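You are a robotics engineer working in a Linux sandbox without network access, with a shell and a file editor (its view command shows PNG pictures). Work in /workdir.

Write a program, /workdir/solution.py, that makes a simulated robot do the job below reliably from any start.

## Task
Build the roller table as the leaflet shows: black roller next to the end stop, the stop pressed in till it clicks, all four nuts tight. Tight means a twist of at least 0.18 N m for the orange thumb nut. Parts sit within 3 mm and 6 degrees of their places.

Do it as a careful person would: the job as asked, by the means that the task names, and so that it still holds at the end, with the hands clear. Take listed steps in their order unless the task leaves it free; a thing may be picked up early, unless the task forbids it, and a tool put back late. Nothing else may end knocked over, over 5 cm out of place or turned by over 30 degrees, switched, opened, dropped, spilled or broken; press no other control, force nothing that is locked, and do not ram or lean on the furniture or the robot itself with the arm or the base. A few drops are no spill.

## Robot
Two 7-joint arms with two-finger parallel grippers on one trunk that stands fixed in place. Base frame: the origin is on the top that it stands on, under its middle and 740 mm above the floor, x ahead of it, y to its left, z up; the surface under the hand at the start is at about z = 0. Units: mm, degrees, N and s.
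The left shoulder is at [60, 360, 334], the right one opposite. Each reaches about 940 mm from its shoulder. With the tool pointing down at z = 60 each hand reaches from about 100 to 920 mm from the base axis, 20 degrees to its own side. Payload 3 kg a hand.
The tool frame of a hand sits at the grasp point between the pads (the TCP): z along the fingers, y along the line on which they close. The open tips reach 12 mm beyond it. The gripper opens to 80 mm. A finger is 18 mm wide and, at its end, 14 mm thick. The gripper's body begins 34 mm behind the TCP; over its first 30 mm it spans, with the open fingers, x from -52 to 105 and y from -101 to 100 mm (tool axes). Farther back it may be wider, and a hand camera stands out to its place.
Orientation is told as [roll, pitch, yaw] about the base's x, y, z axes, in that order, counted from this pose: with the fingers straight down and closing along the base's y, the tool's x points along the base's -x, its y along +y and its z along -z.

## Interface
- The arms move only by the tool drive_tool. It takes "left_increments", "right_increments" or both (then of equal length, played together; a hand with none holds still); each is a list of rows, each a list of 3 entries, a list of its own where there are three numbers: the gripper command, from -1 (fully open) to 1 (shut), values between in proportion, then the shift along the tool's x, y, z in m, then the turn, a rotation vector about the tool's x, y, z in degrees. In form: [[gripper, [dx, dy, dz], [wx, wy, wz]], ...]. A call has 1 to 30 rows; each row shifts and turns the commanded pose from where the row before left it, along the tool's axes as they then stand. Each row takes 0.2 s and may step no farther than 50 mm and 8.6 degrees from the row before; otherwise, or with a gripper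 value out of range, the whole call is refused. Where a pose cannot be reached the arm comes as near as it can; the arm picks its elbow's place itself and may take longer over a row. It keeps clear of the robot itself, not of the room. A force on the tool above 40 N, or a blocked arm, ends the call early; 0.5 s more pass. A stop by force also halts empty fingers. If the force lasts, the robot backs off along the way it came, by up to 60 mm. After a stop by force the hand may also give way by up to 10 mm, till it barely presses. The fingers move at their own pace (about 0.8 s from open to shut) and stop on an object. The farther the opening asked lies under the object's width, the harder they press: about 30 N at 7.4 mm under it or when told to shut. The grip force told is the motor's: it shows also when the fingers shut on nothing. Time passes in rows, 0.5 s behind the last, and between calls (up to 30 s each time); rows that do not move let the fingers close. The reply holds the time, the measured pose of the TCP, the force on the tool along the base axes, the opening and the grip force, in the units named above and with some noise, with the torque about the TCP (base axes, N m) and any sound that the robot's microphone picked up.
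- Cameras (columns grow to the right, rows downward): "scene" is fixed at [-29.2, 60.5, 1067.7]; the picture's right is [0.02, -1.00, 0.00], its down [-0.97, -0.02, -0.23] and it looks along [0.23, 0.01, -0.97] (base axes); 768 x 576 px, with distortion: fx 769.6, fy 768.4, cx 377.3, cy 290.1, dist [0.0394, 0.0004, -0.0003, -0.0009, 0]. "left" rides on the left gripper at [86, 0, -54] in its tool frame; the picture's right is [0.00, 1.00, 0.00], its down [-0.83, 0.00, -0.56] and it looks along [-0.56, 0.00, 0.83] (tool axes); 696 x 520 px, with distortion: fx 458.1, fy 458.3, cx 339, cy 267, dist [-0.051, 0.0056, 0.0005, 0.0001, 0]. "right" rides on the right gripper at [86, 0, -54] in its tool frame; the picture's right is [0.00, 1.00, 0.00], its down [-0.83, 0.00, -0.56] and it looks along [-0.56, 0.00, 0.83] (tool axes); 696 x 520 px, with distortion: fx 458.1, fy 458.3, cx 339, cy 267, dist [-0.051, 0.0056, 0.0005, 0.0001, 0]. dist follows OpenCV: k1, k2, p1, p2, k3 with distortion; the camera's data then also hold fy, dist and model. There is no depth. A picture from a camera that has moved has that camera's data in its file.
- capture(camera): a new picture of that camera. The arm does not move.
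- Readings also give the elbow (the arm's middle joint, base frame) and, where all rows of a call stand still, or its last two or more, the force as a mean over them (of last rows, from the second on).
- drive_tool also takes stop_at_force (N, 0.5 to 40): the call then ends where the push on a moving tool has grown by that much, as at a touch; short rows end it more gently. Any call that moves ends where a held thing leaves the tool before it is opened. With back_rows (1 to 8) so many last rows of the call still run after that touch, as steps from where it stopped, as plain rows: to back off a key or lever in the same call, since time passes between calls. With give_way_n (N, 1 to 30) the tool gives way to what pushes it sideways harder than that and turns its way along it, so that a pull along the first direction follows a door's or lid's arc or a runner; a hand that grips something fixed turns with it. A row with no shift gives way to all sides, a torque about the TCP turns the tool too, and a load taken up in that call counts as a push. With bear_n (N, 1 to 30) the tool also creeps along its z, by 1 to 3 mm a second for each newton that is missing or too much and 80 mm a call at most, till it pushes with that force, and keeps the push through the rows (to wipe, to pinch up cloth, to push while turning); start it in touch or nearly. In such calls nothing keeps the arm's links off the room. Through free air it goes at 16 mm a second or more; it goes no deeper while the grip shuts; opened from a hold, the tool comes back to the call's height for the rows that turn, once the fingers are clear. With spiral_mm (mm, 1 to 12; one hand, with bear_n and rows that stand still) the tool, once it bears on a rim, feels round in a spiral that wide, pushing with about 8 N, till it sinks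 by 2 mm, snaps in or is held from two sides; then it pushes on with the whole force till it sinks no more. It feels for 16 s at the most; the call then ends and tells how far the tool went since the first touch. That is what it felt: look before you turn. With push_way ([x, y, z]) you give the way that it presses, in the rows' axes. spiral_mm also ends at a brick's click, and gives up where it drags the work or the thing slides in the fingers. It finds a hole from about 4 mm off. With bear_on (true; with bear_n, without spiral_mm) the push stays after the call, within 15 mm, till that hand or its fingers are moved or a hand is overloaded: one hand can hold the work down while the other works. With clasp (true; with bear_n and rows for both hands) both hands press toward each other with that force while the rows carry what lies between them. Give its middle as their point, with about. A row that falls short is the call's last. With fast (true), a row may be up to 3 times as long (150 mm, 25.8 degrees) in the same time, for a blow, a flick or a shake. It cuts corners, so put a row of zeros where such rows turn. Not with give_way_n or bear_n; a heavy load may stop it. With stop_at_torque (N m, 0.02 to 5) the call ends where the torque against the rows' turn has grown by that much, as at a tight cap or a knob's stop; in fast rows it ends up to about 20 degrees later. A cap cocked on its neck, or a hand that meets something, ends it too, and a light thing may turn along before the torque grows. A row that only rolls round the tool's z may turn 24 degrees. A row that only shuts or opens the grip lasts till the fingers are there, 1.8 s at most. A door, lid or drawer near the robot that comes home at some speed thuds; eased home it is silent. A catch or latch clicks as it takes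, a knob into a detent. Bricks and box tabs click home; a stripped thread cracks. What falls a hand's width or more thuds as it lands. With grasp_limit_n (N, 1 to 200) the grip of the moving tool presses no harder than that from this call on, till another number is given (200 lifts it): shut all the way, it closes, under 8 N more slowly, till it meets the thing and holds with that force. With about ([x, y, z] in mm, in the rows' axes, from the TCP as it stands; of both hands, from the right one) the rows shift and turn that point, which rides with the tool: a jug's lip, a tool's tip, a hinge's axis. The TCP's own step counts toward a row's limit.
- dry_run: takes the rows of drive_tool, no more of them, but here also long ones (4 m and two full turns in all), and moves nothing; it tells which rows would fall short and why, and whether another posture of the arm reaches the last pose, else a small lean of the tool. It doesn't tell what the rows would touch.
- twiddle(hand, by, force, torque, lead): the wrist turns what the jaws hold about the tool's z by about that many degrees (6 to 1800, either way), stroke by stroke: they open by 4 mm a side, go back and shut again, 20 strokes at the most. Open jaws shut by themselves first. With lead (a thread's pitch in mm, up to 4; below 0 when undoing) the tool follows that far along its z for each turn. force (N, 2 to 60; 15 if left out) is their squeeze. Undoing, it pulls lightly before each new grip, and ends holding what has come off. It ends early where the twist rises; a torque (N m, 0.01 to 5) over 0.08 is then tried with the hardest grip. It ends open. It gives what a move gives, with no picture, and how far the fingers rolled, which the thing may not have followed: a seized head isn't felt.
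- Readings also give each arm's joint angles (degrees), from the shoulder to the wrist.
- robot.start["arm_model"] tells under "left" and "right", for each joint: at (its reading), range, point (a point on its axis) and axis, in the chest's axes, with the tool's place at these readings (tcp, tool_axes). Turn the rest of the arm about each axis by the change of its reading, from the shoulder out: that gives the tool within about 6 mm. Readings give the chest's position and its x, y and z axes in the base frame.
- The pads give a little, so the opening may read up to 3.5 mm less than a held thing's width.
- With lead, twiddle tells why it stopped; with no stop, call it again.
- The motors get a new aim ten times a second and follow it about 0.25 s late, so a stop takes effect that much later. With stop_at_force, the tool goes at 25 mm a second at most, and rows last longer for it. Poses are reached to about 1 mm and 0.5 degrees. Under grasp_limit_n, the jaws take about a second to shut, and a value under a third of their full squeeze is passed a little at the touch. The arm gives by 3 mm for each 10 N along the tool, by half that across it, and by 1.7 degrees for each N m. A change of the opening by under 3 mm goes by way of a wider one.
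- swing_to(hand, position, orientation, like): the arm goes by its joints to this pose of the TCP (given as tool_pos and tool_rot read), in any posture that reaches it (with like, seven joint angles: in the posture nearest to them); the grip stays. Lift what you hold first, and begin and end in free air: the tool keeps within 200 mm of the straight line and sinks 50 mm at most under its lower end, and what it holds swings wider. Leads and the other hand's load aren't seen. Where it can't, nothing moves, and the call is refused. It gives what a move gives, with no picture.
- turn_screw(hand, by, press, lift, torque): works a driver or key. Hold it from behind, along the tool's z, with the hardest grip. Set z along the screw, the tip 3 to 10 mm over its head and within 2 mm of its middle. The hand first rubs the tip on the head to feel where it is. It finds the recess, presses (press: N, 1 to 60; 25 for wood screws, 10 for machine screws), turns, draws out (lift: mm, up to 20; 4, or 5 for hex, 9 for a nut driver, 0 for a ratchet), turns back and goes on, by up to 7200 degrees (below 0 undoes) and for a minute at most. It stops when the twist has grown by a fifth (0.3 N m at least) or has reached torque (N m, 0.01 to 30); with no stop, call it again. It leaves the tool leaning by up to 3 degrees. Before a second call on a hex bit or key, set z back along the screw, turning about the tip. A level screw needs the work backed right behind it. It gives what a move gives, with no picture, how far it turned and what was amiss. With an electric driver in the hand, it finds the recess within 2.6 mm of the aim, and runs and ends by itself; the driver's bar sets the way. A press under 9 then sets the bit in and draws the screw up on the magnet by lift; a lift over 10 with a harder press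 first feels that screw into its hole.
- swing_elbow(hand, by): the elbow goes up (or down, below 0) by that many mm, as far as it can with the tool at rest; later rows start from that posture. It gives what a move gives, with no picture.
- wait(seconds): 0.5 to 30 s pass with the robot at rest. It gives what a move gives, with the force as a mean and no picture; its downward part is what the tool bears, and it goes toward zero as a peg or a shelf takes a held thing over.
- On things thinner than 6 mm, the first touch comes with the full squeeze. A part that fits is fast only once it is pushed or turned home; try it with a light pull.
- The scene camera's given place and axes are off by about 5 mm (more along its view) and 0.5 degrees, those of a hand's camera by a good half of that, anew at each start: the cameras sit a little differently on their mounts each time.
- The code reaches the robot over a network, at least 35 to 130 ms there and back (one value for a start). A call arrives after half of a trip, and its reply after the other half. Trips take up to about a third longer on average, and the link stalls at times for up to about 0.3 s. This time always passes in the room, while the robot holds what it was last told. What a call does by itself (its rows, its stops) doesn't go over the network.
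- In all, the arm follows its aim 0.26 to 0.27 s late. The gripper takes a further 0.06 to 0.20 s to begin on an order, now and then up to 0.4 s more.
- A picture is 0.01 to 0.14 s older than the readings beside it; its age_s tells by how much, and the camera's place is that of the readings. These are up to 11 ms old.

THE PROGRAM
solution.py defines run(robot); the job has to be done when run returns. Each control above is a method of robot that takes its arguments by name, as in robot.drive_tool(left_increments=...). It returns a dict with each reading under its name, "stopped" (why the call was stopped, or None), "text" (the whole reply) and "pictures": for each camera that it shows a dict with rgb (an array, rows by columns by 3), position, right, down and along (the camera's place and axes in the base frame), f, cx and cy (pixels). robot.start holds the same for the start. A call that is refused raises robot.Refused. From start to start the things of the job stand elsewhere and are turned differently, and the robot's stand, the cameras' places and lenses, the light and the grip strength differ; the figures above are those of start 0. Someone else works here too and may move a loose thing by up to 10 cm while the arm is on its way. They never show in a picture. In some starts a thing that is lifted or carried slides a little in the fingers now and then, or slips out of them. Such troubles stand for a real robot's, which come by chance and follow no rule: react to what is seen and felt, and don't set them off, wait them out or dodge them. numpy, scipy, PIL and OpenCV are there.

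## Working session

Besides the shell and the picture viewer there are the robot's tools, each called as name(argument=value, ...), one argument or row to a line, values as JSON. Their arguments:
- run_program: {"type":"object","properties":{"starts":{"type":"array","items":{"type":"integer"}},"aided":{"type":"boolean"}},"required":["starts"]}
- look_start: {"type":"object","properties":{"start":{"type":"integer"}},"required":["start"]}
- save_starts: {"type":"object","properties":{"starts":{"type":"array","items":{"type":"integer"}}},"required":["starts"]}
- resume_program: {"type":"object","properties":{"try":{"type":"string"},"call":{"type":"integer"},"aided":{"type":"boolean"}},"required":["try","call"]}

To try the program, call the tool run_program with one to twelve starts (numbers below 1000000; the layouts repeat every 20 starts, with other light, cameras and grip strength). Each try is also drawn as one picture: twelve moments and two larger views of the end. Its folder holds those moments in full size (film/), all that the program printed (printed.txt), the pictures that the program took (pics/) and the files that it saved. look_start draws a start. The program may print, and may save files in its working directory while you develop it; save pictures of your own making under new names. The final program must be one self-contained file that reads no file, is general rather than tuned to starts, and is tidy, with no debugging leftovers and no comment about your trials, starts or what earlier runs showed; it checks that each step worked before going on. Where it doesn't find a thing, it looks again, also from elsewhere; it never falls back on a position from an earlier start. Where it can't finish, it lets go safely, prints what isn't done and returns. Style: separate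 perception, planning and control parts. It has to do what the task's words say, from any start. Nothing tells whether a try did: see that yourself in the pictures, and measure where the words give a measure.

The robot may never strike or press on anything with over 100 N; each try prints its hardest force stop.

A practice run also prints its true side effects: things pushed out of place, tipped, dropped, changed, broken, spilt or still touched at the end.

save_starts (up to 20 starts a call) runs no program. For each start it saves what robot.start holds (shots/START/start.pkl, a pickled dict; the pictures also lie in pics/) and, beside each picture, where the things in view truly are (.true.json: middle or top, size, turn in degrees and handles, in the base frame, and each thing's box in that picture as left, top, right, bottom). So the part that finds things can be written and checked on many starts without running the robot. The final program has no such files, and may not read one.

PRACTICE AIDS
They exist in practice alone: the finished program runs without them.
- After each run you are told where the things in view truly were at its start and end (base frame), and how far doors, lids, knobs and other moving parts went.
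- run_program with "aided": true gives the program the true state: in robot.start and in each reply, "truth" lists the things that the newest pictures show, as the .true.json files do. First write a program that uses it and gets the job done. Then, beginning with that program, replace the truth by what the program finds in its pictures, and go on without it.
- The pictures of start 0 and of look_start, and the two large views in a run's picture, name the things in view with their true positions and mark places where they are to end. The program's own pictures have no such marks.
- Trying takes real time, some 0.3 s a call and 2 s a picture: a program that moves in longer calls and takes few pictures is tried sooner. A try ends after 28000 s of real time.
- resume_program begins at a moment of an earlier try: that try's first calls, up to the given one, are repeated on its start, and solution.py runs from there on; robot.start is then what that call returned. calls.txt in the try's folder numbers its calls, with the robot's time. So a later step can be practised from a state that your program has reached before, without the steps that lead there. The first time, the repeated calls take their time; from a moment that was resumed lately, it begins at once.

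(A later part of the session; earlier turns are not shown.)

```bash
cd /workdir && sed -n 300,570p src/p3_see.py
```

```text
def strongest(scores, grid, yaw, apart):
    """The local peaks of a score over a ground grid, as (score, pose)."""
    peaks = np.argwhere((scores == ndimage.maximum_filter(scores, apart)) & (scores > 0.2))
    return [(scores[i, j], at(*grid[i, j, :2], 0, yaw)) for i, j in peaks]


def distinct(seeds, apart, most):
    """The best-scoring poses that lie well apart."""
    kept = []
    for _, place in sorted(seeds, key=lambda seed: -seed[0]):
        if len(kept) < most and all(norm(place[:3, 3] - other[:3, 3]) > apart for other in kept):
            kept.append(place)
    return kept


def roller_seeds(view, height):
    """Places where two edges run side by side, a roller's width apart, between two ends."""
    seeds = []
    for yaw in range(0, 180, 9):
        grid, (across, along) = ground_edges(view, height, yaw)
        sides = ndimage.uniform_filter1d(ndimage.maximum_filter1d(across, 3, axis=0), 29, axis=1)
        ends = ndimage.uniform_filter1d(ndimage.maximum_filter1d(along, 3, axis=1), 11, axis=0)
        sides = np.minimum(np.roll(sides, 7, axis=0), np.roll(sides, -7, axis=0))
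        ends = np.minimum(np.roll(ends, 17, axis=1), np.roll(ends, -17, axis=1))
        seeds += strongest(np.sqrt(np.maximum(sides * ends, 0)), grid, yaw, 9)
    return distinct(seeds, 14, 40)


def confirmed(shape, result, views, others, support=0.55):
    """Tells whether a fit's edges and the paint inside them bear it out."""
    shares = [paint_share(Thing(shape, result.place), view, others) for view in views]
    shares = [share for share in shares if share is not None]
    return result.count >= 25 and result.support > support and bool(shares) and np.mean(shares) > 0.5


def level_spread(shape, shift, yaw):
    """The spread of a fit in which a part stays level; a long part's heading is the better known."""
    return shift, shift, 0, 0, 0, yaw * {NUT: 0, RAIL: 0.27}.get(shape, 1)


def find_parts(view, shape, others):
    """All parts of one shape that the view shows in good order on a board, apart from the known other things."""
    if shape in ROLLERS:
        seeds = roller_seeds(view, 19)
    else:
        patches = blobs(view, shape.paint, BOARD_TOP + 1.3 * shape.rest, 150, 2500 if shape is NUT else 12000)
        seeds = [box_round(points)[0] for points in patches]
    found = []
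    for seed in seeds:
        seed, known = raised(seed, BOARD_TOP + shape.rest - seed[2, 3]), [*others, *found]
        if view.shows(seed[None, :3, 3], known)[0] and clearance(seed[None, :3, 3], known) > 8:
            guesses = [seed @ spin(Z, yaw) for yaw in range(0, 180, 15 if shape is STOP else 180)]
            result = best_fit(shape, guesses, [view], level_spread(shape, 8, 8), known)
            if confirmed(shape, result, [view], known) and clearance(result.place[None, :3, 3], known) > 8:
                found.append(Thing(shape, result.place))
    return found


def suspects(view, shape, others):
    """Rough poses, the likeliest first, at which a view from above may show a part that is not yet known."""
    if shape not in ROLLERS:
        patches = blobs(view, shape.paint, 20, 90, 12000, others)
        patches += [np.vstack(patches)] if patches and shape is RAIL else []
        size = {NUT: 28, STOP: 55, RAIL: 245}[shape]
        rated = [(1 - abs(np.log(length / size)), seed) for seed, length in map(box_round, patches)]
        return distinct([seed for seed in rated if seed[0] > (0.8 if shape is RAIL else 0.3)], 25, 3)
    rated = []
    for height in (19, 50):
        for seed in roller_seeds(view, height):
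            result = fit(shape, raised(seed, height), [view], (7, 5, 14, 0, 20, 6))
            behind = view.ground(view.project(apply(result.place, np.outer(range(-30, 31, 5), X))), 15)
            if view.shows(behind, others).mean() > 0.3:
                rated.append((result.score * (paint_share(Thing(shape, result.place), view) or 0), result.place))
    return distinct([seed for seed in rated if seed[0] > 0.25], 25, 2)


# The rolls, pitches and yaws in which a fallen part is looked for, and the leeway round each of them.
TUMBLES = {NUT: ([0], range(10, 180, 20), range(0, 360, 24), (12, 12, 0)),
           STOP: (range(0, 180, 30), (-25, 0, 25, 90), range(0, 180, 20), (15, 13, 10)),
           RAIL: (range(0, 180, 30), range(-16, 17, 4), (-4, 0, 4), (15, 2.5, 2.5)),
           **dict.fromkeys(ROLLERS, ([0], range(-48, 49, 16), range(-24, 25, 12), (0, 9, 7)))}


def find_stray(shape, seed, eye, views, others):
    """The part that lies, turned in any way, somewhere along the sight from an eye to a rough pose; or None."""
    *angles, swing = TUMBLES[shape]
    sight, seed = (eye - seed[:3, 3]) / (eye[2] - seed[2, 3]), at(*seed[:3, 3], yaw_of(seed))
    turns = [spin(Z, yaw) @ spin(Y, pitch) @ spin(X, roll) for roll, pitch, yaw in itertools.product(*angles)]
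    places = [pose((height - seed[2, 3]) * sight) @ seed @ turned for height in range(6, 80, 7) for turned in turns]
    body = np.vstack([apply(place, 0.85 * shape.skin[::2, 0]) for place in places])
    merit = -len(views) * (gaps_from(body, others) < -4).reshape(len(places), -1).mean(1)
    for view in views:
        painted = has_paint(view.colours(view.project(body).reshape(len(places), -1, 2)), shape.paint)
        merit += ((painted - 0.6) * view.shows(body, others).reshape(len(places), -1)).mean(1)
    places, spread = [places[i] for i in np.argsort(-merit)[:160]], np.r_[25 if shape is RAIL else 7, 7, 7, swing]

    def sunk(place):
        return max(0, -1.5 - gaps_from(apply(place, shape.skin[:, 0]), others).min())

    for free, keep, weight in (((1, 1, 1, 0, 0, 0), 50, 0.01), ((0, 0, 0, 1, 1, 1), 30, 0.02), (1 / 3, 8, 0.04)):
        rough = [coarse_fit(shape, place, views, spread * free, others, 40) for place in places]
        places = [place for place, _ in sorted(rough, key=lambda result: weight * sunk(result[0]) - result[1])[:keep]]
    fits = [fit(shape, fit(shape, place, views, spread / 3, others).place, views, spread / 5, others) for place in places]
    best = max(fits, key=lambda result: (result.score - 0.25 - 0.05 * sunk(result.place)) * result.count)
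    if sunk(best.place) > 3 or not confirmed(shape, best, views, others, 0.6):
        return None
    turns = shape.likes if shape.round is None else [spin(shape.round, angle) for angle in range(360)]
    return Thing(shape, max((best.place @ turned for turned in turns), key=lambda p: p[2, 2] - abs(p[2, 1])), True)


def find_frame(view, others=()):
    """The frame's pose, searched for round every green patch that could be its socket."""
    fits = [best_fit(FRAME, [at(*points.mean(0)[:2], 0, yaw) @ pose(-SOCKET_X * X) for yaw in range(0, 360, 6)],
                     [view], (12, 14, 0, 0, 0, 3), others, least=150)
            for points in blobs(view, "green", 36, 300, 6000)]
    fits = [fit(FRAME, f.place, [view], (3, 3, 5, 0, 0, 0.5), others) for f in fits if f.count > 100]
    best = max(fits, key=lambda f: f.support * f.count, default=None)
    return at(*best.place[:2, 3], 0, yaw_of(best.place)) if best and best.support > 0.5 else None


def find_leaflet(views, others):
    """The leaflet, searched for along the longest straight edges on the table."""
    seeds = []
    for view, yaw in itertools.product(views, range(-135, -44, 3)):
        grid, (across, _) = ground_edges(view, 4, yaw, 3.0)
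        seeds += strongest(ndimage.uniform_filter1d(ndimage.maximum_filter1d(across, 2, axis=0), 70, axis=1),
                           grid, yaw, (7, 70))
    seeds = [seed for seed in seeds if clearance(raised(seed[1], 10)[None, :3, 3], others) > 30]
    guesses = [place @ pose(slide * X) for place in distinct(seeds, 50, 14) for slide in range(-180, 181, 60)]
    result = best_fit(LEAFLET, guesses, views, (32, 8, 0, 0, 0, 3), others, least=90) if guesses else None
    return Thing(LEAFLET, result.place) if result and result.count > 90 and result.support > 0.5 else None


def gaps_from(points, things):
    """Each point's distance from the table and the things."""
    return np.min([points[:, 2], *(thing.shape.gaps(apply(inv(thing.place), points)) for thing in things)], axis=0)


def clearance(points, things):
    """The least distance of any of the points from any of the things."""
    return min((thing.shape.gaps(apply(inv(thing.place), points)).min() for thing in things), default=np.inf)


def find_in_hand(view, load):
    """The held part's pose in the tool's axes; the farther it seems to have slid, the plainer that must be."""
    shape, guess = load.shape, view.tool @ load.place
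    pitch = 0.6 if shape is RAIL else 2.2
    spread = np.array((1.6, 0.6, 1.2, 0, pitch, 0.3))
    starts = [nudged(guess, (x, 0, z, 0, 2 * pitch * k, 0))
              for x in (0, -3, 3) for z in (0, 2, -2, -4, -6) for k in (0, -1, 1, -2, 2)]
    rough = sorted((coarse_fit(shape, start, [view], spread) for start in starts), key=lambda result: -result[1])
    fits = [fit(shape, place, [view], spread / 2) for place, _ in rough[:10]]
    fits += [fit(shape, guess, [view], spread), fit(shape, guess, [view], spread * (1, 1, 0, 0, 0, 1))]
    best = max(fits, key=lambda f: f.score - 0.03 * norm(change_between(guess, f.place) * (0.5, 0, 1, 0, 1 / pitch, 0)))
    return inv(view.tool) @ best.place if best.support > 0.4 else load.place


class Scene:
    """What stands where, as last seen."""

    def __init__(self, shoulders):
        self.posts = [Thing(STAND, np.eye(4)), *(Thing(FOOT, at(x, y, 0)) for x, y, _ in shoulders)]
        self.frame = self.leaflet = None
        self.seats = [Seat(shape, place) for shape, place in STEPS]
        self.loose = []
        self.fixtures = []      # the boards, and what holds the parts on them
        self.spots = []         # parts as they could be set down

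    @property
    def built(self):
        return [seat.part for seat in self.seats if seat.part]

    def next_seat(self):
        return next((seat for seat in self.seats if not (seat.part and seat.fast)), None)

    def things(self, without=None):
        everything = (*self.posts, self.frame, self.leaflet, *self.built, *self.loose)
        return [thing for thing in everything if thing and thing is not without]

    def parts(self, shape):
        return [part for part in self.loose if part.shape is shape]

    def missing(self):
        """The kinds of part of which fewer are known than the open seats need."""
        needed = [seat.shape for seat in self.seats if not seat.part]
        return [shape for shape in dict.fromkeys(needed) if len(self.parts(shape)) < needed.count(shape)]

    def add_parts(self, view):
        """Notes the parts that a view shows as they were laid out, and what they lie on."""
        for shape in sorted(self.missing(), key=lambda shape: shape in ROLLERS):
            for part in find_parts(view, shape, self.things()):
                self.loose.append(part)
                foot = raised(part.place, -shape.rest)
                if shape is RAIL:
                    self.add_board(foot if foot[0, 1] > 0 else foot @ spin(Z, 180))
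                elif shape is not NUT:
                    self.fixtures.append(Thing(POCKET if shape is STOP else CRADLE, foot))
                    self.spots += [Thing(kind, part.place) for kind in ROLLERS if shape in ROLLERS]

    def add_board(self, strip):
        """Notes a board by the strip along its far edge on which a rail lies, and the room there and beyond it."""
        self.fixtures.append(Thing(BOARD, strip @ pose(-RAIL_ON_BOARD * Y)))
        for line in (strip, strip @ at(0, 75, -BOARD_TOP), strip @ at(0, 150, -BOARD_TOP)):
            self.spots.append(Thing(RAIL, raised(line, RAIL.rest)))
            self.spots += [Thing(NUT, line @ at(x, 0, NUT.rest)) for x in range(-80, 81, 40)]
            self.spots += [Thing(STOP, line @ at(x, 0, STOP.rest, yaw)) for x in (-80, 80) for yaw in (0, 90)]

    def free_spots(self, part):
        """Free places in which a part would lie still, the nearest first."""
        spots = [spot.place for spot in self.spots
                 if spot.shape is part.shape and clearance(spot.points, self.things(part)) > 10]
        return sorted(spots, key=lambda spot: norm(spot[:3, 3] - part.middle))

    def take_stock(self, view):
        """Follows the frame in a view from above, and forgets the parts that are no longer where they were."""
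        if not self.track_frame(view):
            place = find_frame(view)
            if place is not None:
                self.move_frame(place)
        seat = self.next_seat()
        if seat.hand and view.shows(Thing(seat.shape, self.frame.place @ seat.place).points, self.posts).all():
            self.check_seat(seat, view)
        for part in [part for part in self.loose if view.shows(part.points, self.posts).all()]:
            self.refit(part, view, 2)

    def move_frame(self, place):
        shift = place @ inv(self.frame.place)
        for thing in (self.frame, *self.built):
            thing.place = shift @ thing.place

    def track_frame(self, view, *in_front):
        """Follows the frame where it has moved a little; tells whether it was found."""
        for spread, least in (((2.5, 2.5, 0, 0, 0, 0.8), 10), ((8, 8, 0, 0, 0, 3), 30)):
            result = fit(FRAME, self.frame.place, [view], spread, [*self.built, *in_front])
            if result.count >= least and result.support > 0.55:
                self.move_frame(result.place)
                return True
        return False

    def refit(self, part, view, shift):
        """Measures a loose part anew, unless it is hidden; forgets it, and tells so, if it is not there."""
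        shape, others = part.shape, self.things(part)
        result = fit(shape, part.place, [view], level_spread(shape, shift, shift) if part.level else (1, 1, 1, 0, 0, 0),
                     others)
        if confirmed(shape, result, [view], others, 0.45 if part.astray else 0.55):
            part.place = result.place
        elif result.count >= 25:
            self.loose.remove(part)
        return part in self.loose

    def check_seat(self, seat, view):
        """Notes, and tells, whether the view shows a part in the seat."""
        seat.part = None
        others = [self.frame, *self.built]
        for height in (THREAD, 0) if seat.shape is NUT else (0,):
            place = raised(self.frame.place @ seat.place, height)
            result = fit(seat.shape, place, [view], (2.5, 2.5, 0, 0, 0, 0.6 * (seat.shape is RAIL)), others)
            if confirmed(seat.shape, result, [view], others, 0.4) and norm(change_between(place, result.place)) < 3:
                seat.part = Thing(seat.shape, place)
        return seat.part is not None
```

```bash
cd /workdir && cat src/p4_plan.py
```

```text
# ======================================================================================
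# Planning
# ======================================================================================

DOWN = np.diag([-1.0, 1.0, -1.0])       # the tool's axes with the fingers straight down
TABLE = np.eye(4)
FINGER_TIP = 12                         # beyond the tool's origin
STANDOFF = 50                           # the hand looks at a part from this far before its grip
LIFT = 12                               # straight up, out of a cradle
ALONG_PADS = (1, 0, 1, 0, 1, 0)         # the ways in which a part can lie off its planned place between the pads
FIRST_TURN = 100                        # takes a nut onto its thread
TILTS = (0, 10, -10, 15, 20, 25, 30, 35, 40)
ANY_TILT = (0, 12, -12, 24, -24, 32, -32, 40, -40, 50, 57)


@dataclass(eq=False)
class Hold:
    """One way of having a part between the fingers."""
    shape: Shape        # the part, in axes that have z up and the fingers close along y
    tips: float         # height of the lowest fingertip in these axes
    touch: float        # the pads bear on the part up to this far over the tips
    opening: float      # of the fingers on their way to the part
    slides: tuple = (0,)        # places along x where it may be held
    off_middle: float = 1 / 12  # what each mm of that costs
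    tilts: tuple = ANY_TILT
    sags: tuple = (0,)          # turns about y from which it settles by itself when set down
    cost: float = 0.0

    def tight(self):
        """The same hold for where there is hardly room for the fingers."""
        return replace(self, tips=self.tips + 1.5, touch=self.touch - 1.5, opening=self.shape.width + 4, cost=2.5)

    def grip(self, tilt, slide):
        """The tool's pose in the part's axes, with the pads' bearing patch at slide along the part."""
        rotation = turn(Y, tilt) @ DOWN
        pad = PAD @ rotation.T
        bearing = pad[pad[:, 2] <= pad[:, 2].min() + self.touch]
        return pose((-slide - bearing[:, 0].mean(), 0, self.tips - pad[:, 2].min()), rotation)


@dataclass
class Insertion:
    """How one kind of part is put in."""
    release: float      # opening that lets it go
    entry: float        # height over its seat at which the part can first meet the frame
    push: float         # force that ends its way down
    caught: tuple       # between these heights over its seat it has found its way in
    leans: tuple = (0,)         # turns about its length with which it may go in, the best first


def either_side(*distances):
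    return 0, *(sign * distance for distance in distances for sign in (1, -1))


# The first hold of each part is the one that it is built in with; the others take it up from wherever it fell.
HOLDS = {
    STOP: [Hold(STOP, 5, 20, 36, tilts=TILTS),
           Hold(STOP, 2, 20, 22, either_side(12)),
           Hold(STOP.turned(Y, 90, 12), -4, 25, 26, either_side(8, 16), 1 / 20),
           Hold(STOP.turned(X + Y + Z, 120, 46), -4.5, 10.5, 54, either_side(8, 16), 1 / 20),
           Hold(STOP.turned(X, 90, 50), -4.5, 10.5, 58, either_side(10))],
    RAIL: [Hold(RAIL, -3.5, 9.5, 40, (4, 40, 76), 1 / 50, TILTS),
           Hold(RAIL, -2.5, 8.5, 28, either_side(25, 50, 75), 1 / 25),
           Hold(RAIL.turned(X, 90, 12), -2, 11, 26, either_side(25, 50, 75), 1 / 25)],
    NUT: [Hold(NUT, -7.5, 12.5, 42, tilts=(0,)),
          Hold(NUT, -7.5, 12.5, 42, tilts=TILTS[1:]),
          *(Hold(NUT.turned(Y, angle, NUT.width), -4, 8, 33, either_side(3), 1 / 3, sags=either_side(12), cost=1)
            for angle in range(0, 181, 45))],
    **{roller: [Hold(roller, -4.5, 9, 42, (0, -10, -17, -22), tilts=TILTS),
                Hold(roller, -3.5, 7, 32, either_side(12, 24)),
                Hold(roller.turned(Z, 90, 66), 5.2, 6, 75, cost=1)] for roller in ROLLERS},
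}
INSERTIONS = {
    STOP: Insertion(22, 14, 5, (-4, 5)),
    RAIL: Insertion(28, 21, 5, (-4, 6)),
    NUT: Insertion(33, 9, 3, (THREAD - 2.6, THREAD + 1.6)),
    **dict.fromkeys(ROLLERS, Insertion(28.5, 21, 3, (-4, 6), (16, 12, 8, 4, 0))),
}
# How a part can lie on its side, halfway to lying right, in the axes of the part that lies right.
ON_ITS_SIDE = {STOP: [pose(-19 * Z, turn(Z, yaw) @ turn(X, 90)) for yaw in (0, 180)],
               RAIL: [pose(3 * Z, turn(X, 90))],
               NUT: [pose(2.8 * Z, turn(Z, yaw) @ turn(Y, 90)) for yaw in range(0, 360, 90)]}


def skin_of(low, high, step):
    """Points spread over the faces of a block."""
    axes = [np.linspace(a, b, int(np.ceil((b - a) / step)) + 1) for a, b in zip(low, high)]
    points = np.array(list(itertools.product(*axes)))
    return points[((points == low) | (points == high)).any(1)]


PALM = np.vstack([skin_of((-22, -101, -50), (22, 101, -34), 9), skin_of((-22, -101, -108), (22, 101, -50), 22),
                  skin_of((-53, -20, -82), (-22, 20, -45), 12), skin_of((22, -15, -98), (112, 15, -49), 14),
                  [turn(Z, angle) @ (47, 0, z) for angle in range(0, 360, 30) for z in range(-260, -107, 25)]])
FINGER = np.array([(x * np.interp(z, (-20, -4), (10.5, 9)), y * np.interp(z, (-22, -6), (26, 14.3)), z)
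                   for x, y in ((-1, 0), (1, 0), (-1, 1), (0, 1), (1, 1)) for z in (*range(12, -19, -3), -26, -34)])
PAD = np.array(list(itertools.product(np.linspace(-9, 9, 13), [0], np.linspace(-8, FINGER_TIP, 15))))


def finger_points(gap):
    finger = FINGER + gap / 2 * Y
    return np.vstack([finger, finger * (1, -1, 1)])


def backed(tool, distance):
    return tool @ pose(-distance * Z)


def aimed(target, distance, pitch, yaw):
    """The tool's pose from which its camera looks at a point."""
    rotation = turn(Z, yaw) @ turn(Y, pitch) @ DOWN
    return pose(target - rotation @ apply(CAMERA_MOUNT, distance * Z), rotation)


def thinned(poses, count=12):
    return [poses[i] for i in np.unique(np.linspace(0, len(poses) - 1, count).astype(int))]


def screwed(tool, axis, angles):
    """The tool's poses after clockwise turns round an upright axis."""
    return [pose(axis) @ spin(Z, -angle) @ pose(-axis) @ tool for angle in angles]


def between(a, b, step, angle=8.0):
    """Evenly spaced poses on the straight way from a to b, without a."""
    change = change_between(a, b)
    count = int(max(1, np.ceil(norm(change[:3]) / step), np.ceil(norm(change[3:]) / angle)))
    return [nudged(a, change * (i + 1) / count) for i in range(count)]


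class Linkage:
    """The kinematics of one arm."""

    def __init__(self, start, side):
        model = start["arm_model"][side]
        chest = pose(start["chest position"], np.transpose(start["chest axes"]))
        self.readings, self.limits = np.array(model["at"]), np.array(model["range"])
        self.points, self.axes = apply(chest, model["point"]), unit(np.array(model["axis"]) @ chest[:3, :3].T)
        self.tool = chest @ pose(model["tcp"], np.transpose(model["tool_axes"]))
        self.shoulder = self.points[0]

    def chain(self, joints):
        """The tool's pose, and a point and the axis of each joint."""
        moved, points, axes = np.eye(4), [], []
        for point, axis, angle in zip(self.points, self.axes, joints - self.readings):
            points.append(apply(moved, point))
            axes.append(moved[:3, :3] @ axis)
            rotation = turn(axis, angle)
            moved = moved @ pose(point - rotation @ point, rotation)
        return moved @ self.tool, np.array(points), np.array(axes)

    def solve(self, tool, near=None):
        """Joint angles for a pose, elbow up or else like the angles near; None if there are none."""
        free_roll, middle = near is None, self.limits[6].mean()
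        if free_roll:
            away = tool[:3, 3] - self.shoulder
            near = np.array([np.degrees(np.arctan2(away[1], away[0])) * self.axes[0, 2], 0, 0, 135, 0, 45, 0])
            now, _, axes = self.chain(near)
            near[6] = yaw_of(inv(now) @ tool) * np.sign(axes[6] @ now[:3, 2])
        joints = np.array(near, float)
        for _ in range(20):
            now, points, axes = self.chain(joints)
            error = np.r_[(tool - now)[:3, 3] / 300, cv2.Rodrigues(tool[:3, :3] @ now[:3, :3].T)[0].ravel()]
            if norm(error) < 1e-3:
                if free_roll:
                    joints[6] = (joints[6] - middle + 180) % 360 - 180 + middle
                return joints
            slopes = np.vstack([np.cross(axes, now[:3, 3] - points).T / 300, axes.T]) * (np.arange(7) != 2)
            step = slopes.T @ np.linalg.solve(slopes @ slopes.T + 1e-4 * np.eye(6), error)
            joints += np.degrees(step) * min(1, 0.5 / np.abs(step).max())
        return None

    def slack(self, joints):
        """How far the joints are from their ends; the elbow alone may come close to its end."""
        if joints is None:
            return -np.inf
        return (np.minimum(joints - self.limits[:, 0], self.limits[:, 1] - joints) - (8, 8, 8, 0, 8, 8, 8)).min()

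    def over(self, tool, height):
        """The pose raised to a height, and drawn outward if the arm cannot fold so far."""
        outward = unit((tool[:3, 3] - self.shoulder) * (1, 1, 0))
        for distance in range(0, 121, 15):
            above = pose(distance * outward) @ raised(tool, max(0, height - tool[2, 3]))
            joints = self.solve(above)
            if self.slack(joints) > (2 if height > tool[2, 3] else 0):
                return above, joints
        return None, None

    def arc(self, start, end):
        """The tool's poses while all joints turn evenly from one set of angles to another."""
        ends = self.chain(start)[0], self.chain(end)[0]
        count = int(1 + max(norm((ends[1] - ends[0])[:3, 3]) / 35, np.abs(end - start).max() / 7.5))
        return [self.chain(joints)[0] for joints in np.linspace(start, end, count + 1)[1:]]


@dataclass
class Transfer:
    """One way of taking a part to where it is to go."""
    cost: float
    side: str
    part: Thing
    hold: Hold
    stance: np.ndarray  # the hold's axes in those of the part
    grip: np.ndarray    # the tool's pose in the hold's axes
    seat: np.ndarray    # where the hold's axes are to end, in those of what the part is put on

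    @property
    def grasp(self):
        return self.part.place @ self.stance @ self.grip


def stances(part, hold):
    """The ways, with their costs, to lay a hold's axes on a part; the pads square a part that they meet askew."""
    shape, found = part.shape, []
    for like, askew in itertools.product(shape.likes, either_side(12, 24, 36) if part.astray else [0]):
        stance = like @ hold.shape.lean @ spin(X, askew)
        _, roll, upright = (part.place @ stance)[2, :3]
        rolling = shape.round is not None and abs(stance[:3, 0] @ shape.round) > 0.99
        if upright > 0.75 and abs(roll) < 0.6 and (rolling or abs(askew) < 30):
            found.append((4 * abs(roll) + (0 if rolling else abs(askew) / 8), stance))
    return sorted(found, key=lambda entry: entry[0])[:24]


def endings(hold, seats):
    """The poses, with their costs, in which a hold's axes can end on any of some seats."""
    return [(cost + abs(sag) / 6, seat @ like @ hold.shape.lean @ spin(Y, sag))
            for (cost, seat), like, sag in itertools.product(seats, hold.shape.likes, hold.sags)
            if abs((seat @ like @ hold.shape.lean)[2, 1]) < 0.3]


class Planner:
    """Chooses grips and ways that the arms can reach and that keep clear of the scene."""

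    def __init__(self, scene, linkages):
        self.scene, self.linkages = scene, linkages

    def near(self, tool, without, reach):
        """The things and fixtures that may be within some reach of the tool."""
        return [thing for thing in (*self.scene.things(without), *self.scene.fixtures)
                if norm((thing.place - tool)[:2, 3]) < reach + thing.shape.radius]

    def room(self, tool, points, without=None):
        """How far these points of the hand stay from everything."""
        points = apply(tool, points)
        reach = norm(points[:, :2] - tool[:2, 3], axis=1).max() + 30
        return gaps_from(points, self.near(tool, without, reach)).min()

    def pinch(self, tool, gap, without):
        """By how much the fingers come too near to something, and how far they stay from the nearest thing.

        They may all but touch what a part lies on, and the rollers in their slots, which give way a little.
        """
        fingers = apply(tool, finger_points(gap))
        harmless = *self.scene.fixtures, *(part for part in self.scene.built if part.shape in ROLLERS)
        things = self.near(tool, without, 80)
        gaps = np.array([fingers[:, 2].min(), *(clearance(fingers, [thing]) for thing in things)])
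        return max(0, *([0.3, *(0.3 if thing in harmless else 2 for thing in things)] - gaps)), gaps.min()

    def strain(self, side, tool, gap, without=None, graze=False):
        """The cost of having the tool at a pose; infinite if the arm or the hand does not fit."""
        if tool[2, 2] > -0.35:
            return np.inf
        too_near, nearest = self.pinch(tool, gap, without)
        room = self.room(tool, PALM, without) if not too_near or graze and nearest > -1 else 0
        joints = self.linkages[side].solve(tool) if room > 3.5 else None
        slack = self.linkages[side].slack(joints)
        if slack < 1.5:
            return np.inf
        return 3 * too_near + max(0, 7 - slack) / 2 + max(0, 12 - room) / 2 + max(0, 1 - abs(joints[5]) / 10)

    def cost_of(self, side, stages, part, graze=False):
        """The worst strain among some poses of the tool, each with its gap."""
        worst = 0.0
        for tool, gap in stages:
            worst = max(worst, self.strain(side, tool, gap, part, graze))
            if worst == np.inf:
                break
        return worst

    def grasps(self, part, holds, graze=False):
        """The ways to take up a part, roughly the easiest first, as (least cost, side, hold, grip, takes).

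        A take is a stance in which the hand fits, as (cost, stance, the tool's yaw).
        """
        sides = [side for side, linkage in self.linkages.items() if part.middle[1] * np.sign(linkage.shoulder[1]) > -120]
        ways = {hold: stances(part, hold) for hold in holds}
        grips = [(hold.cost + abs(tilt) / 12 + abs(slide) * hold.off_middle, hold, hold.grip(tilt, slide))
                 for hold in holds if ways[hold] for tilt, slide in itertools.product(hold.tilts, hold.slides)]
        for (least, hold, grip), side in itertools.product(sorted(grips, key=lambda entry: entry[0]), sides):
            takes, shut = [], hold.shape.width
            for cost, stance in ways[hold]:
                tool = part.place @ stance @ grip
                stages = [(tool, hold.opening), (raised(tool, LIFT), shut), (backed(tool, STANDOFF), hold.opening)]
                cost += self.cost_of(side, stages + [(tool, shut)] * part.astray, part, graze)
                takes += [(cost, stance, yaw_of(tool))] if cost < np.inf else []
            if takes:
                yield least, side, hold, grip, takes

    def puts(self, side, part, hold, grip, base, seats):
        """The endings in which a hand can put a part on a base with a grip, as (cost, ending, the tool's yaw)."""
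        for cost, ending in endings(hold, seats):
            tool, shut = base @ ending @ grip, hold.shape.width - 1
            stages = [(tool, shut), (raised(tool, INSERTIONS[part.shape].entry + 9), shut)]
            if base is TABLE:
                stages += [(tool, hold.opening)]
            elif part.shape is NUT:
                stages += [(t, shut) for t in screwed(tool, (base @ ending)[:3, 3], range(20, FIRST_TURN + 1, 20))]
            cost += self.cost_of(side, stages, part)
            if cost < np.inf:
                yield cost, ending, yaw_of(tool)

    def transfers(self, part, grasps, base, seats):
        """The ways to take a part by one of some grasps to one of some seats on a base, the best first."""
        found = []
        for least, side, hold, grip, takes in grasps:
            if sum(transfer.cost < least + 2 * part.astray for transfer in found) > 8:
                break
            for put_cost, ending, put_yaw in self.puts(side, part, hold, grip, base, seats):
                cost, stance = min(((least + put_cost + cost + abs(wrapped(put_yaw - yaw)) / 120, stance)
                                    for cost, stance, yaw in takes), key=lambda entry: entry[0])
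                found.append(Transfer(cost, side, part, hold, stance, grip, ending))
        return sorted(found, key=lambda transfer: transfer.cost)

    def to_seat(self, part, seat):
        """The ways to take a part that lies level straight to its seat in the frame."""
        leans = INSERTIONS[part.shape].leans
        seats = [((leans[0] - lean) / 10, seat @ spin(X, -lean)) for lean in leans]
        grasps = self.grasps(part, HOLDS[part.shape][:1]) if part.level else ()
        return self.transfers(part, grasps, self.scene.frame.place, seats)

    def relays(self, part, seat):
        """Batches of ways to set a part down: where it can go on to its seat, or else on its side in the clear."""
        shape, spots, good = part.shape, self.scene.free_spots(part), []
        holds = HOLDS[shape] + [hold.tight() for hold in HOLDS[shape][1:]] if part.astray else HOLDS[shape][:2]
        grasps = list(self.grasps(part, holds, part.astray))
        for spot in spots if grasps else ():
            onward = self.to_seat(Thing(shape, spot), seat)[:1] if len(good) < 4 else []
            good += [(transfer.cost + norm(spot[:3, 3] - part.middle) / 100, spot) for transfer in onward]
        good.sort(key=lambda entry: entry[0])
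        for entry in good:
            yield self.transfers(part, grasps, TABLE, [entry])
        for (_, spot), lying in itertools.product(good * part.astray, ON_ITS_SIDE.get(shape, ())):
            transfers = self.transfers(part, grasps, TABLE, [(0, spot @ lying)])
            if transfers and (shape is RAIL or self.can_right(part, spot @ lying, good)):
                yield transfers

    def can_right(self, part, place, spots):
        """Tells whether a part, if it lay at another place, could be set down right in one of some spots."""
        before, part.place = part.place, place
        righted = any(next(self.puts(side, part, hold, grip, TABLE, spots), None)
                      for _, side, hold, grip, _ in self.grasps(part, HOLDS[part.shape]))
        part.place = before
        return righted

    def turning_room(self, side, tool, axis):
        """How far the tool can go round an upright axis, anticlockwise and clockwise."""
        linkage, ends = self.linkages[side], []
        for way in (1, -1):
            angle, near = 0, linkage.solve(tool)
            while near is not None:
                turned, = screwed(tool, axis, [-way * (angle + 6)])
                near = linkage.solve(turned, near)
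                if linkage.slack(near) < 2 or self.room(turned, PALM) < 8:
                    break
                angle += 6
            ends.append(angle)
        return ends

    def turning_grips(self, axis):
        """Upright grips on a seated nut as (span of a stroke, side, the tool's pose at its start)."""
        found = []
        for side, heading in itertools.product(self.linkages, range(0, 360, 60)):
            tool = at(*axis, heading) @ HOLDS[NUT][0].grip(0, 0)
            if self.linkages[side].slack(self.linkages[side].solve(tool)) > 2 and self.room(tool, PALM) > 8:
                back, forth = self.turning_room(side, tool, axis)
                span, first = back + forth, tool @ spin(Z, -back)
                found += [(span, side, first), *((span / 2, side, first @ spin(Z, k * span / 4)) for k in range(3))]
        return [grip for grip in found if grip[0] >= 30]

    def route(self, side, start, goal, points, without=None):
        """Poses that lead the hand from start to goal over everything; None if there is no way."""
        linkage = self.linkages[side]
        ends = [(tool[:3, 3], self.room(tool, points, without)) for tool in (start, goal)]

        def passable(tool, widening):
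            needed = min(16, *(room + widening * norm(tool[:3, 3] - end) for end, room in ends))
            return self.room(tool, points, without) > needed - 1.5

        lowest = min(start[2, 3], goal[2, 3])
        for height in lowest + np.array([0, 25, 50, 75, 100, 130, 170, 220, 280]):
            (first, first_joints), (last, last_joints) = linkage.over(start, height), linkage.over(goal, height)
            if first is None or last is None:
                continue
            up, down = between(start, first, 25), between(last, goal, 25)
            across = [*linkage.arc(first_joints, last_joints)[:-1], last]
            if (all(passable(tool, 0.15) for tool in (first, *across))
                    and all(passable(tool, 0) and linkage.slack(linkage.solve(tool)) > 0 for tool in up + down)):
                return up + across + down
        return None

    def viewpoints(self, side, sights):
        """The tool's poses for sights (target, distance, pitch, yaw), drawn back where the hand needs room."""
        poses = []
        for target, distance, pitch, yaw in sights:
            options = (aimed(target, distance + more, pitch + steeper, yaw)
                       for more, steeper in itertools.product((0, 40, 80, 130), (0, 10, 20)))
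            poses += itertools.islice((tool for tool in options if self.strain(side, tool, 80) < 1
                                       and self.room(tool, np.vstack([PALM, finger_points(80)])) > 25), 1)
        return poses

    def frame_views(self, side):
        """Poses that show the frame from different sides, to calibrate a camera by."""
        return self.viewpoints(side, [(apply(self.scene.frame.place, (along, 0, WALL_TOP)), *rest) for along, *rest in
                                      ((-90, 200, 34, 0), (-30, 180, 15, -45), (40, 180, 15, 45), (110, 200, 34, 0))])

    def part_views(self, side, point):
        """Poses that show a point from straight above and from three sides."""
        return self.viewpoints(side, [(point, 220, pitch, yaw) for pitch, yaw in ((34, 0), (5, -70), (5, 0), (5, 70))])
```

```bash
cd /workdir && cat src/p5_control.py
```

```text
# ======================================================================================
# Control
# ======================================================================================

class Mishap(Exception):
    """A step went wrong in a way that a fresh look may mend."""


class Link:
    """The robot, its latest readings and what it has heard."""

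    def __init__(self, robot):
        self.robot, self.readings, self.sounds = robot, robot.start, set()

    def call(self, name, **arguments):
        try:
            self.readings = getattr(self.robot, name)(**arguments)
        except self.robot.Refused as refusal:
            raise Mishap(f"the robot refused a move: {refusal}") from refusal
        for line in re.findall("heard:.*", self.readings["text"]):
            self.sounds.update(re.findall(r"\w+", line))
        return self.readings

    def heard(self, sound):
        """Tells whether a sound has come since it was last asked for."""
        came = sound in self.sounds
        self.sounds.discard(sound)
        return came


class Arm:
    """One arm with its gripper and camera."""

    def __init__(self, link, side):
        self.link, self.side = link, side
        self.linkage, self.camera = Linkage(link.readings, side), Camera()
        self.opening = 80.0     # asked of the fingers
        self.load = None        # the held part, in the tool's axes
        self.aim = self.tool    # the commanded pose, which the joints reach only in small jumps

    def reading(self, name):
        return np.array(self.link.readings[f"{self.side}_{name}"], float)

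    @property
    def tool(self):
        rotation = Rotation.from_euler("xyz", self.reading("tool_rot"), degrees=True).as_matrix()
        return pose(self.reading("tool_pos"), rotation @ DOWN)

    @property
    def gap(self):
        return float(self.reading("finger_gap"))

    @property
    def carried(self):
        """The held part in the base's axes."""
        return Thing(self.load.shape, self.tool @ self.load.place)

    @property
    def twist(self):
        """The torque with which the tool turns what it holds about its z."""
        return -self.reading("ft_torque") @ self.tool[:3, 2]

    def outline(self, opening=0.0):
        """Points on the hand and its load, in the tool's axes."""
        load = [self.load.points] if self.load else []
        return np.vstack([PALM, finger_points(max(self.gap, opening)), *load])

    def grips(self, shape):
        """Tells whether the fingers are as far apart as a good grip on the shape has them."""
        return shape.width - 3.5 < self.gap < shape.width + 1.2

    def look(self):
        picture = self.link.robot.capture(camera=self.side)["pictures"][self.side]
        return View(picture, self.camera, self.tool, self.gap)

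    def row(self, change=(0, 0, 0, 0, 0, 0)):
        return [1 - self.opening / 40, [float(v) / 1000 for v in change[:3]], [float(v) for v in change[3:]]]

    def rows_through(self, poses, step=45.0, angle=8.4):
        stops = [self.aim]
        for goal in poses:
            stops += between(stops[-1], goal, step, angle)
        return [self.row(change_between(a, b)) for a, b in zip(stops, stops[1:])]

    def rolls(self, angle, step):
        count = int(np.ceil(abs(angle) / step))
        return [self.row((0, 0, 0, 0, 0, angle / count)) for _ in range(count)]

    def drive(self, rows, **options):
        """Plays rows; tells whether they ran to their end."""
        for first in range(0, len(rows), 30):
            batch = rows[first:first + 30]
            stopped = self.link.call("drive_tool", **{f"{self.side}_increments": batch}, **options)["stopped"]
            for _, shift, rotation in batch:
                self.aim = nudged(self.aim, np.r_[1000 * np.array(shift), rotation])
            error = change_between(self.aim, self.tool)
            self.aim = self.tool if stopped or "bear_n" in options or norm(error) > 2 else nudged(self.aim, 0.35 * error)
            if stopped:
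                return False
        return True

    def follow(self, poses, step=45.0, **options):
        """Goes through poses in free air."""
        arrived = self.drive(self.rows_through(poses, step) + [self.row()], **options)
        if arrived and norm(change_between(self.tool, poses[-1])) > 2.5:
            arrived = self.drive(self.rows_through(poses[-1:], step) + [self.row()], **options)
        if self.load and self.gap < 4:
            lost, self.load = self.load, None
            raise Mishap(f"the {lost.shape.name} slipped out of the fingers")
        if norm(change_between(self.tool, poses[-1])) > (6 if arrived else 2.5):
            raise Mishap(f"the {self.side} hand was stopped on its way")

    def can_follow(self, poses):
        """Asks the robot whether the arm gets through these poses clear of itself."""
        stops = [self.aim, *poses]
        rows = [self.row(change_between(a, b)) for a, b in zip(stops, stops[1:])]
        try:
            return f"{self.side} hand would fall short" not in self.link.robot.dry_run(**{f"{self.side}_increments": rows})
        except self.link.robot.Refused:
            return False

    def lower(self, start, depth, step, force):
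        """Goes straight down from a pose close by till it is pushed back; tells whether that happened."""
        return not self.drive(self.rows_through([start, raised(start, -depth)], step), stop_at_force=force)

    def bear(self, force, rows=None, **options):
        """Pushes straight down with a force, standing still or through some rows."""
        self.drive(rows or [self.row()] * 5, bear_n=force, push_way=(-self.tool[2, :3]).tolist(), **options)

    def set_fingers(self, opening):
        self.opening = opening
        self.drive([self.row()])

    def let_go(self, opening):
        self.load = None
        self.set_fingers(opening)

    def take_posture(self, joints):
        """Turns the joints to other angles for the same pose of the tool."""
        self.link.call("swing_to", hand=self.side, position=self.reading("tool_pos").tolist(),
                       orientation=self.reading("tool_rot").tolist(), like=joints.tolist())
        self.aim = self.tool
```

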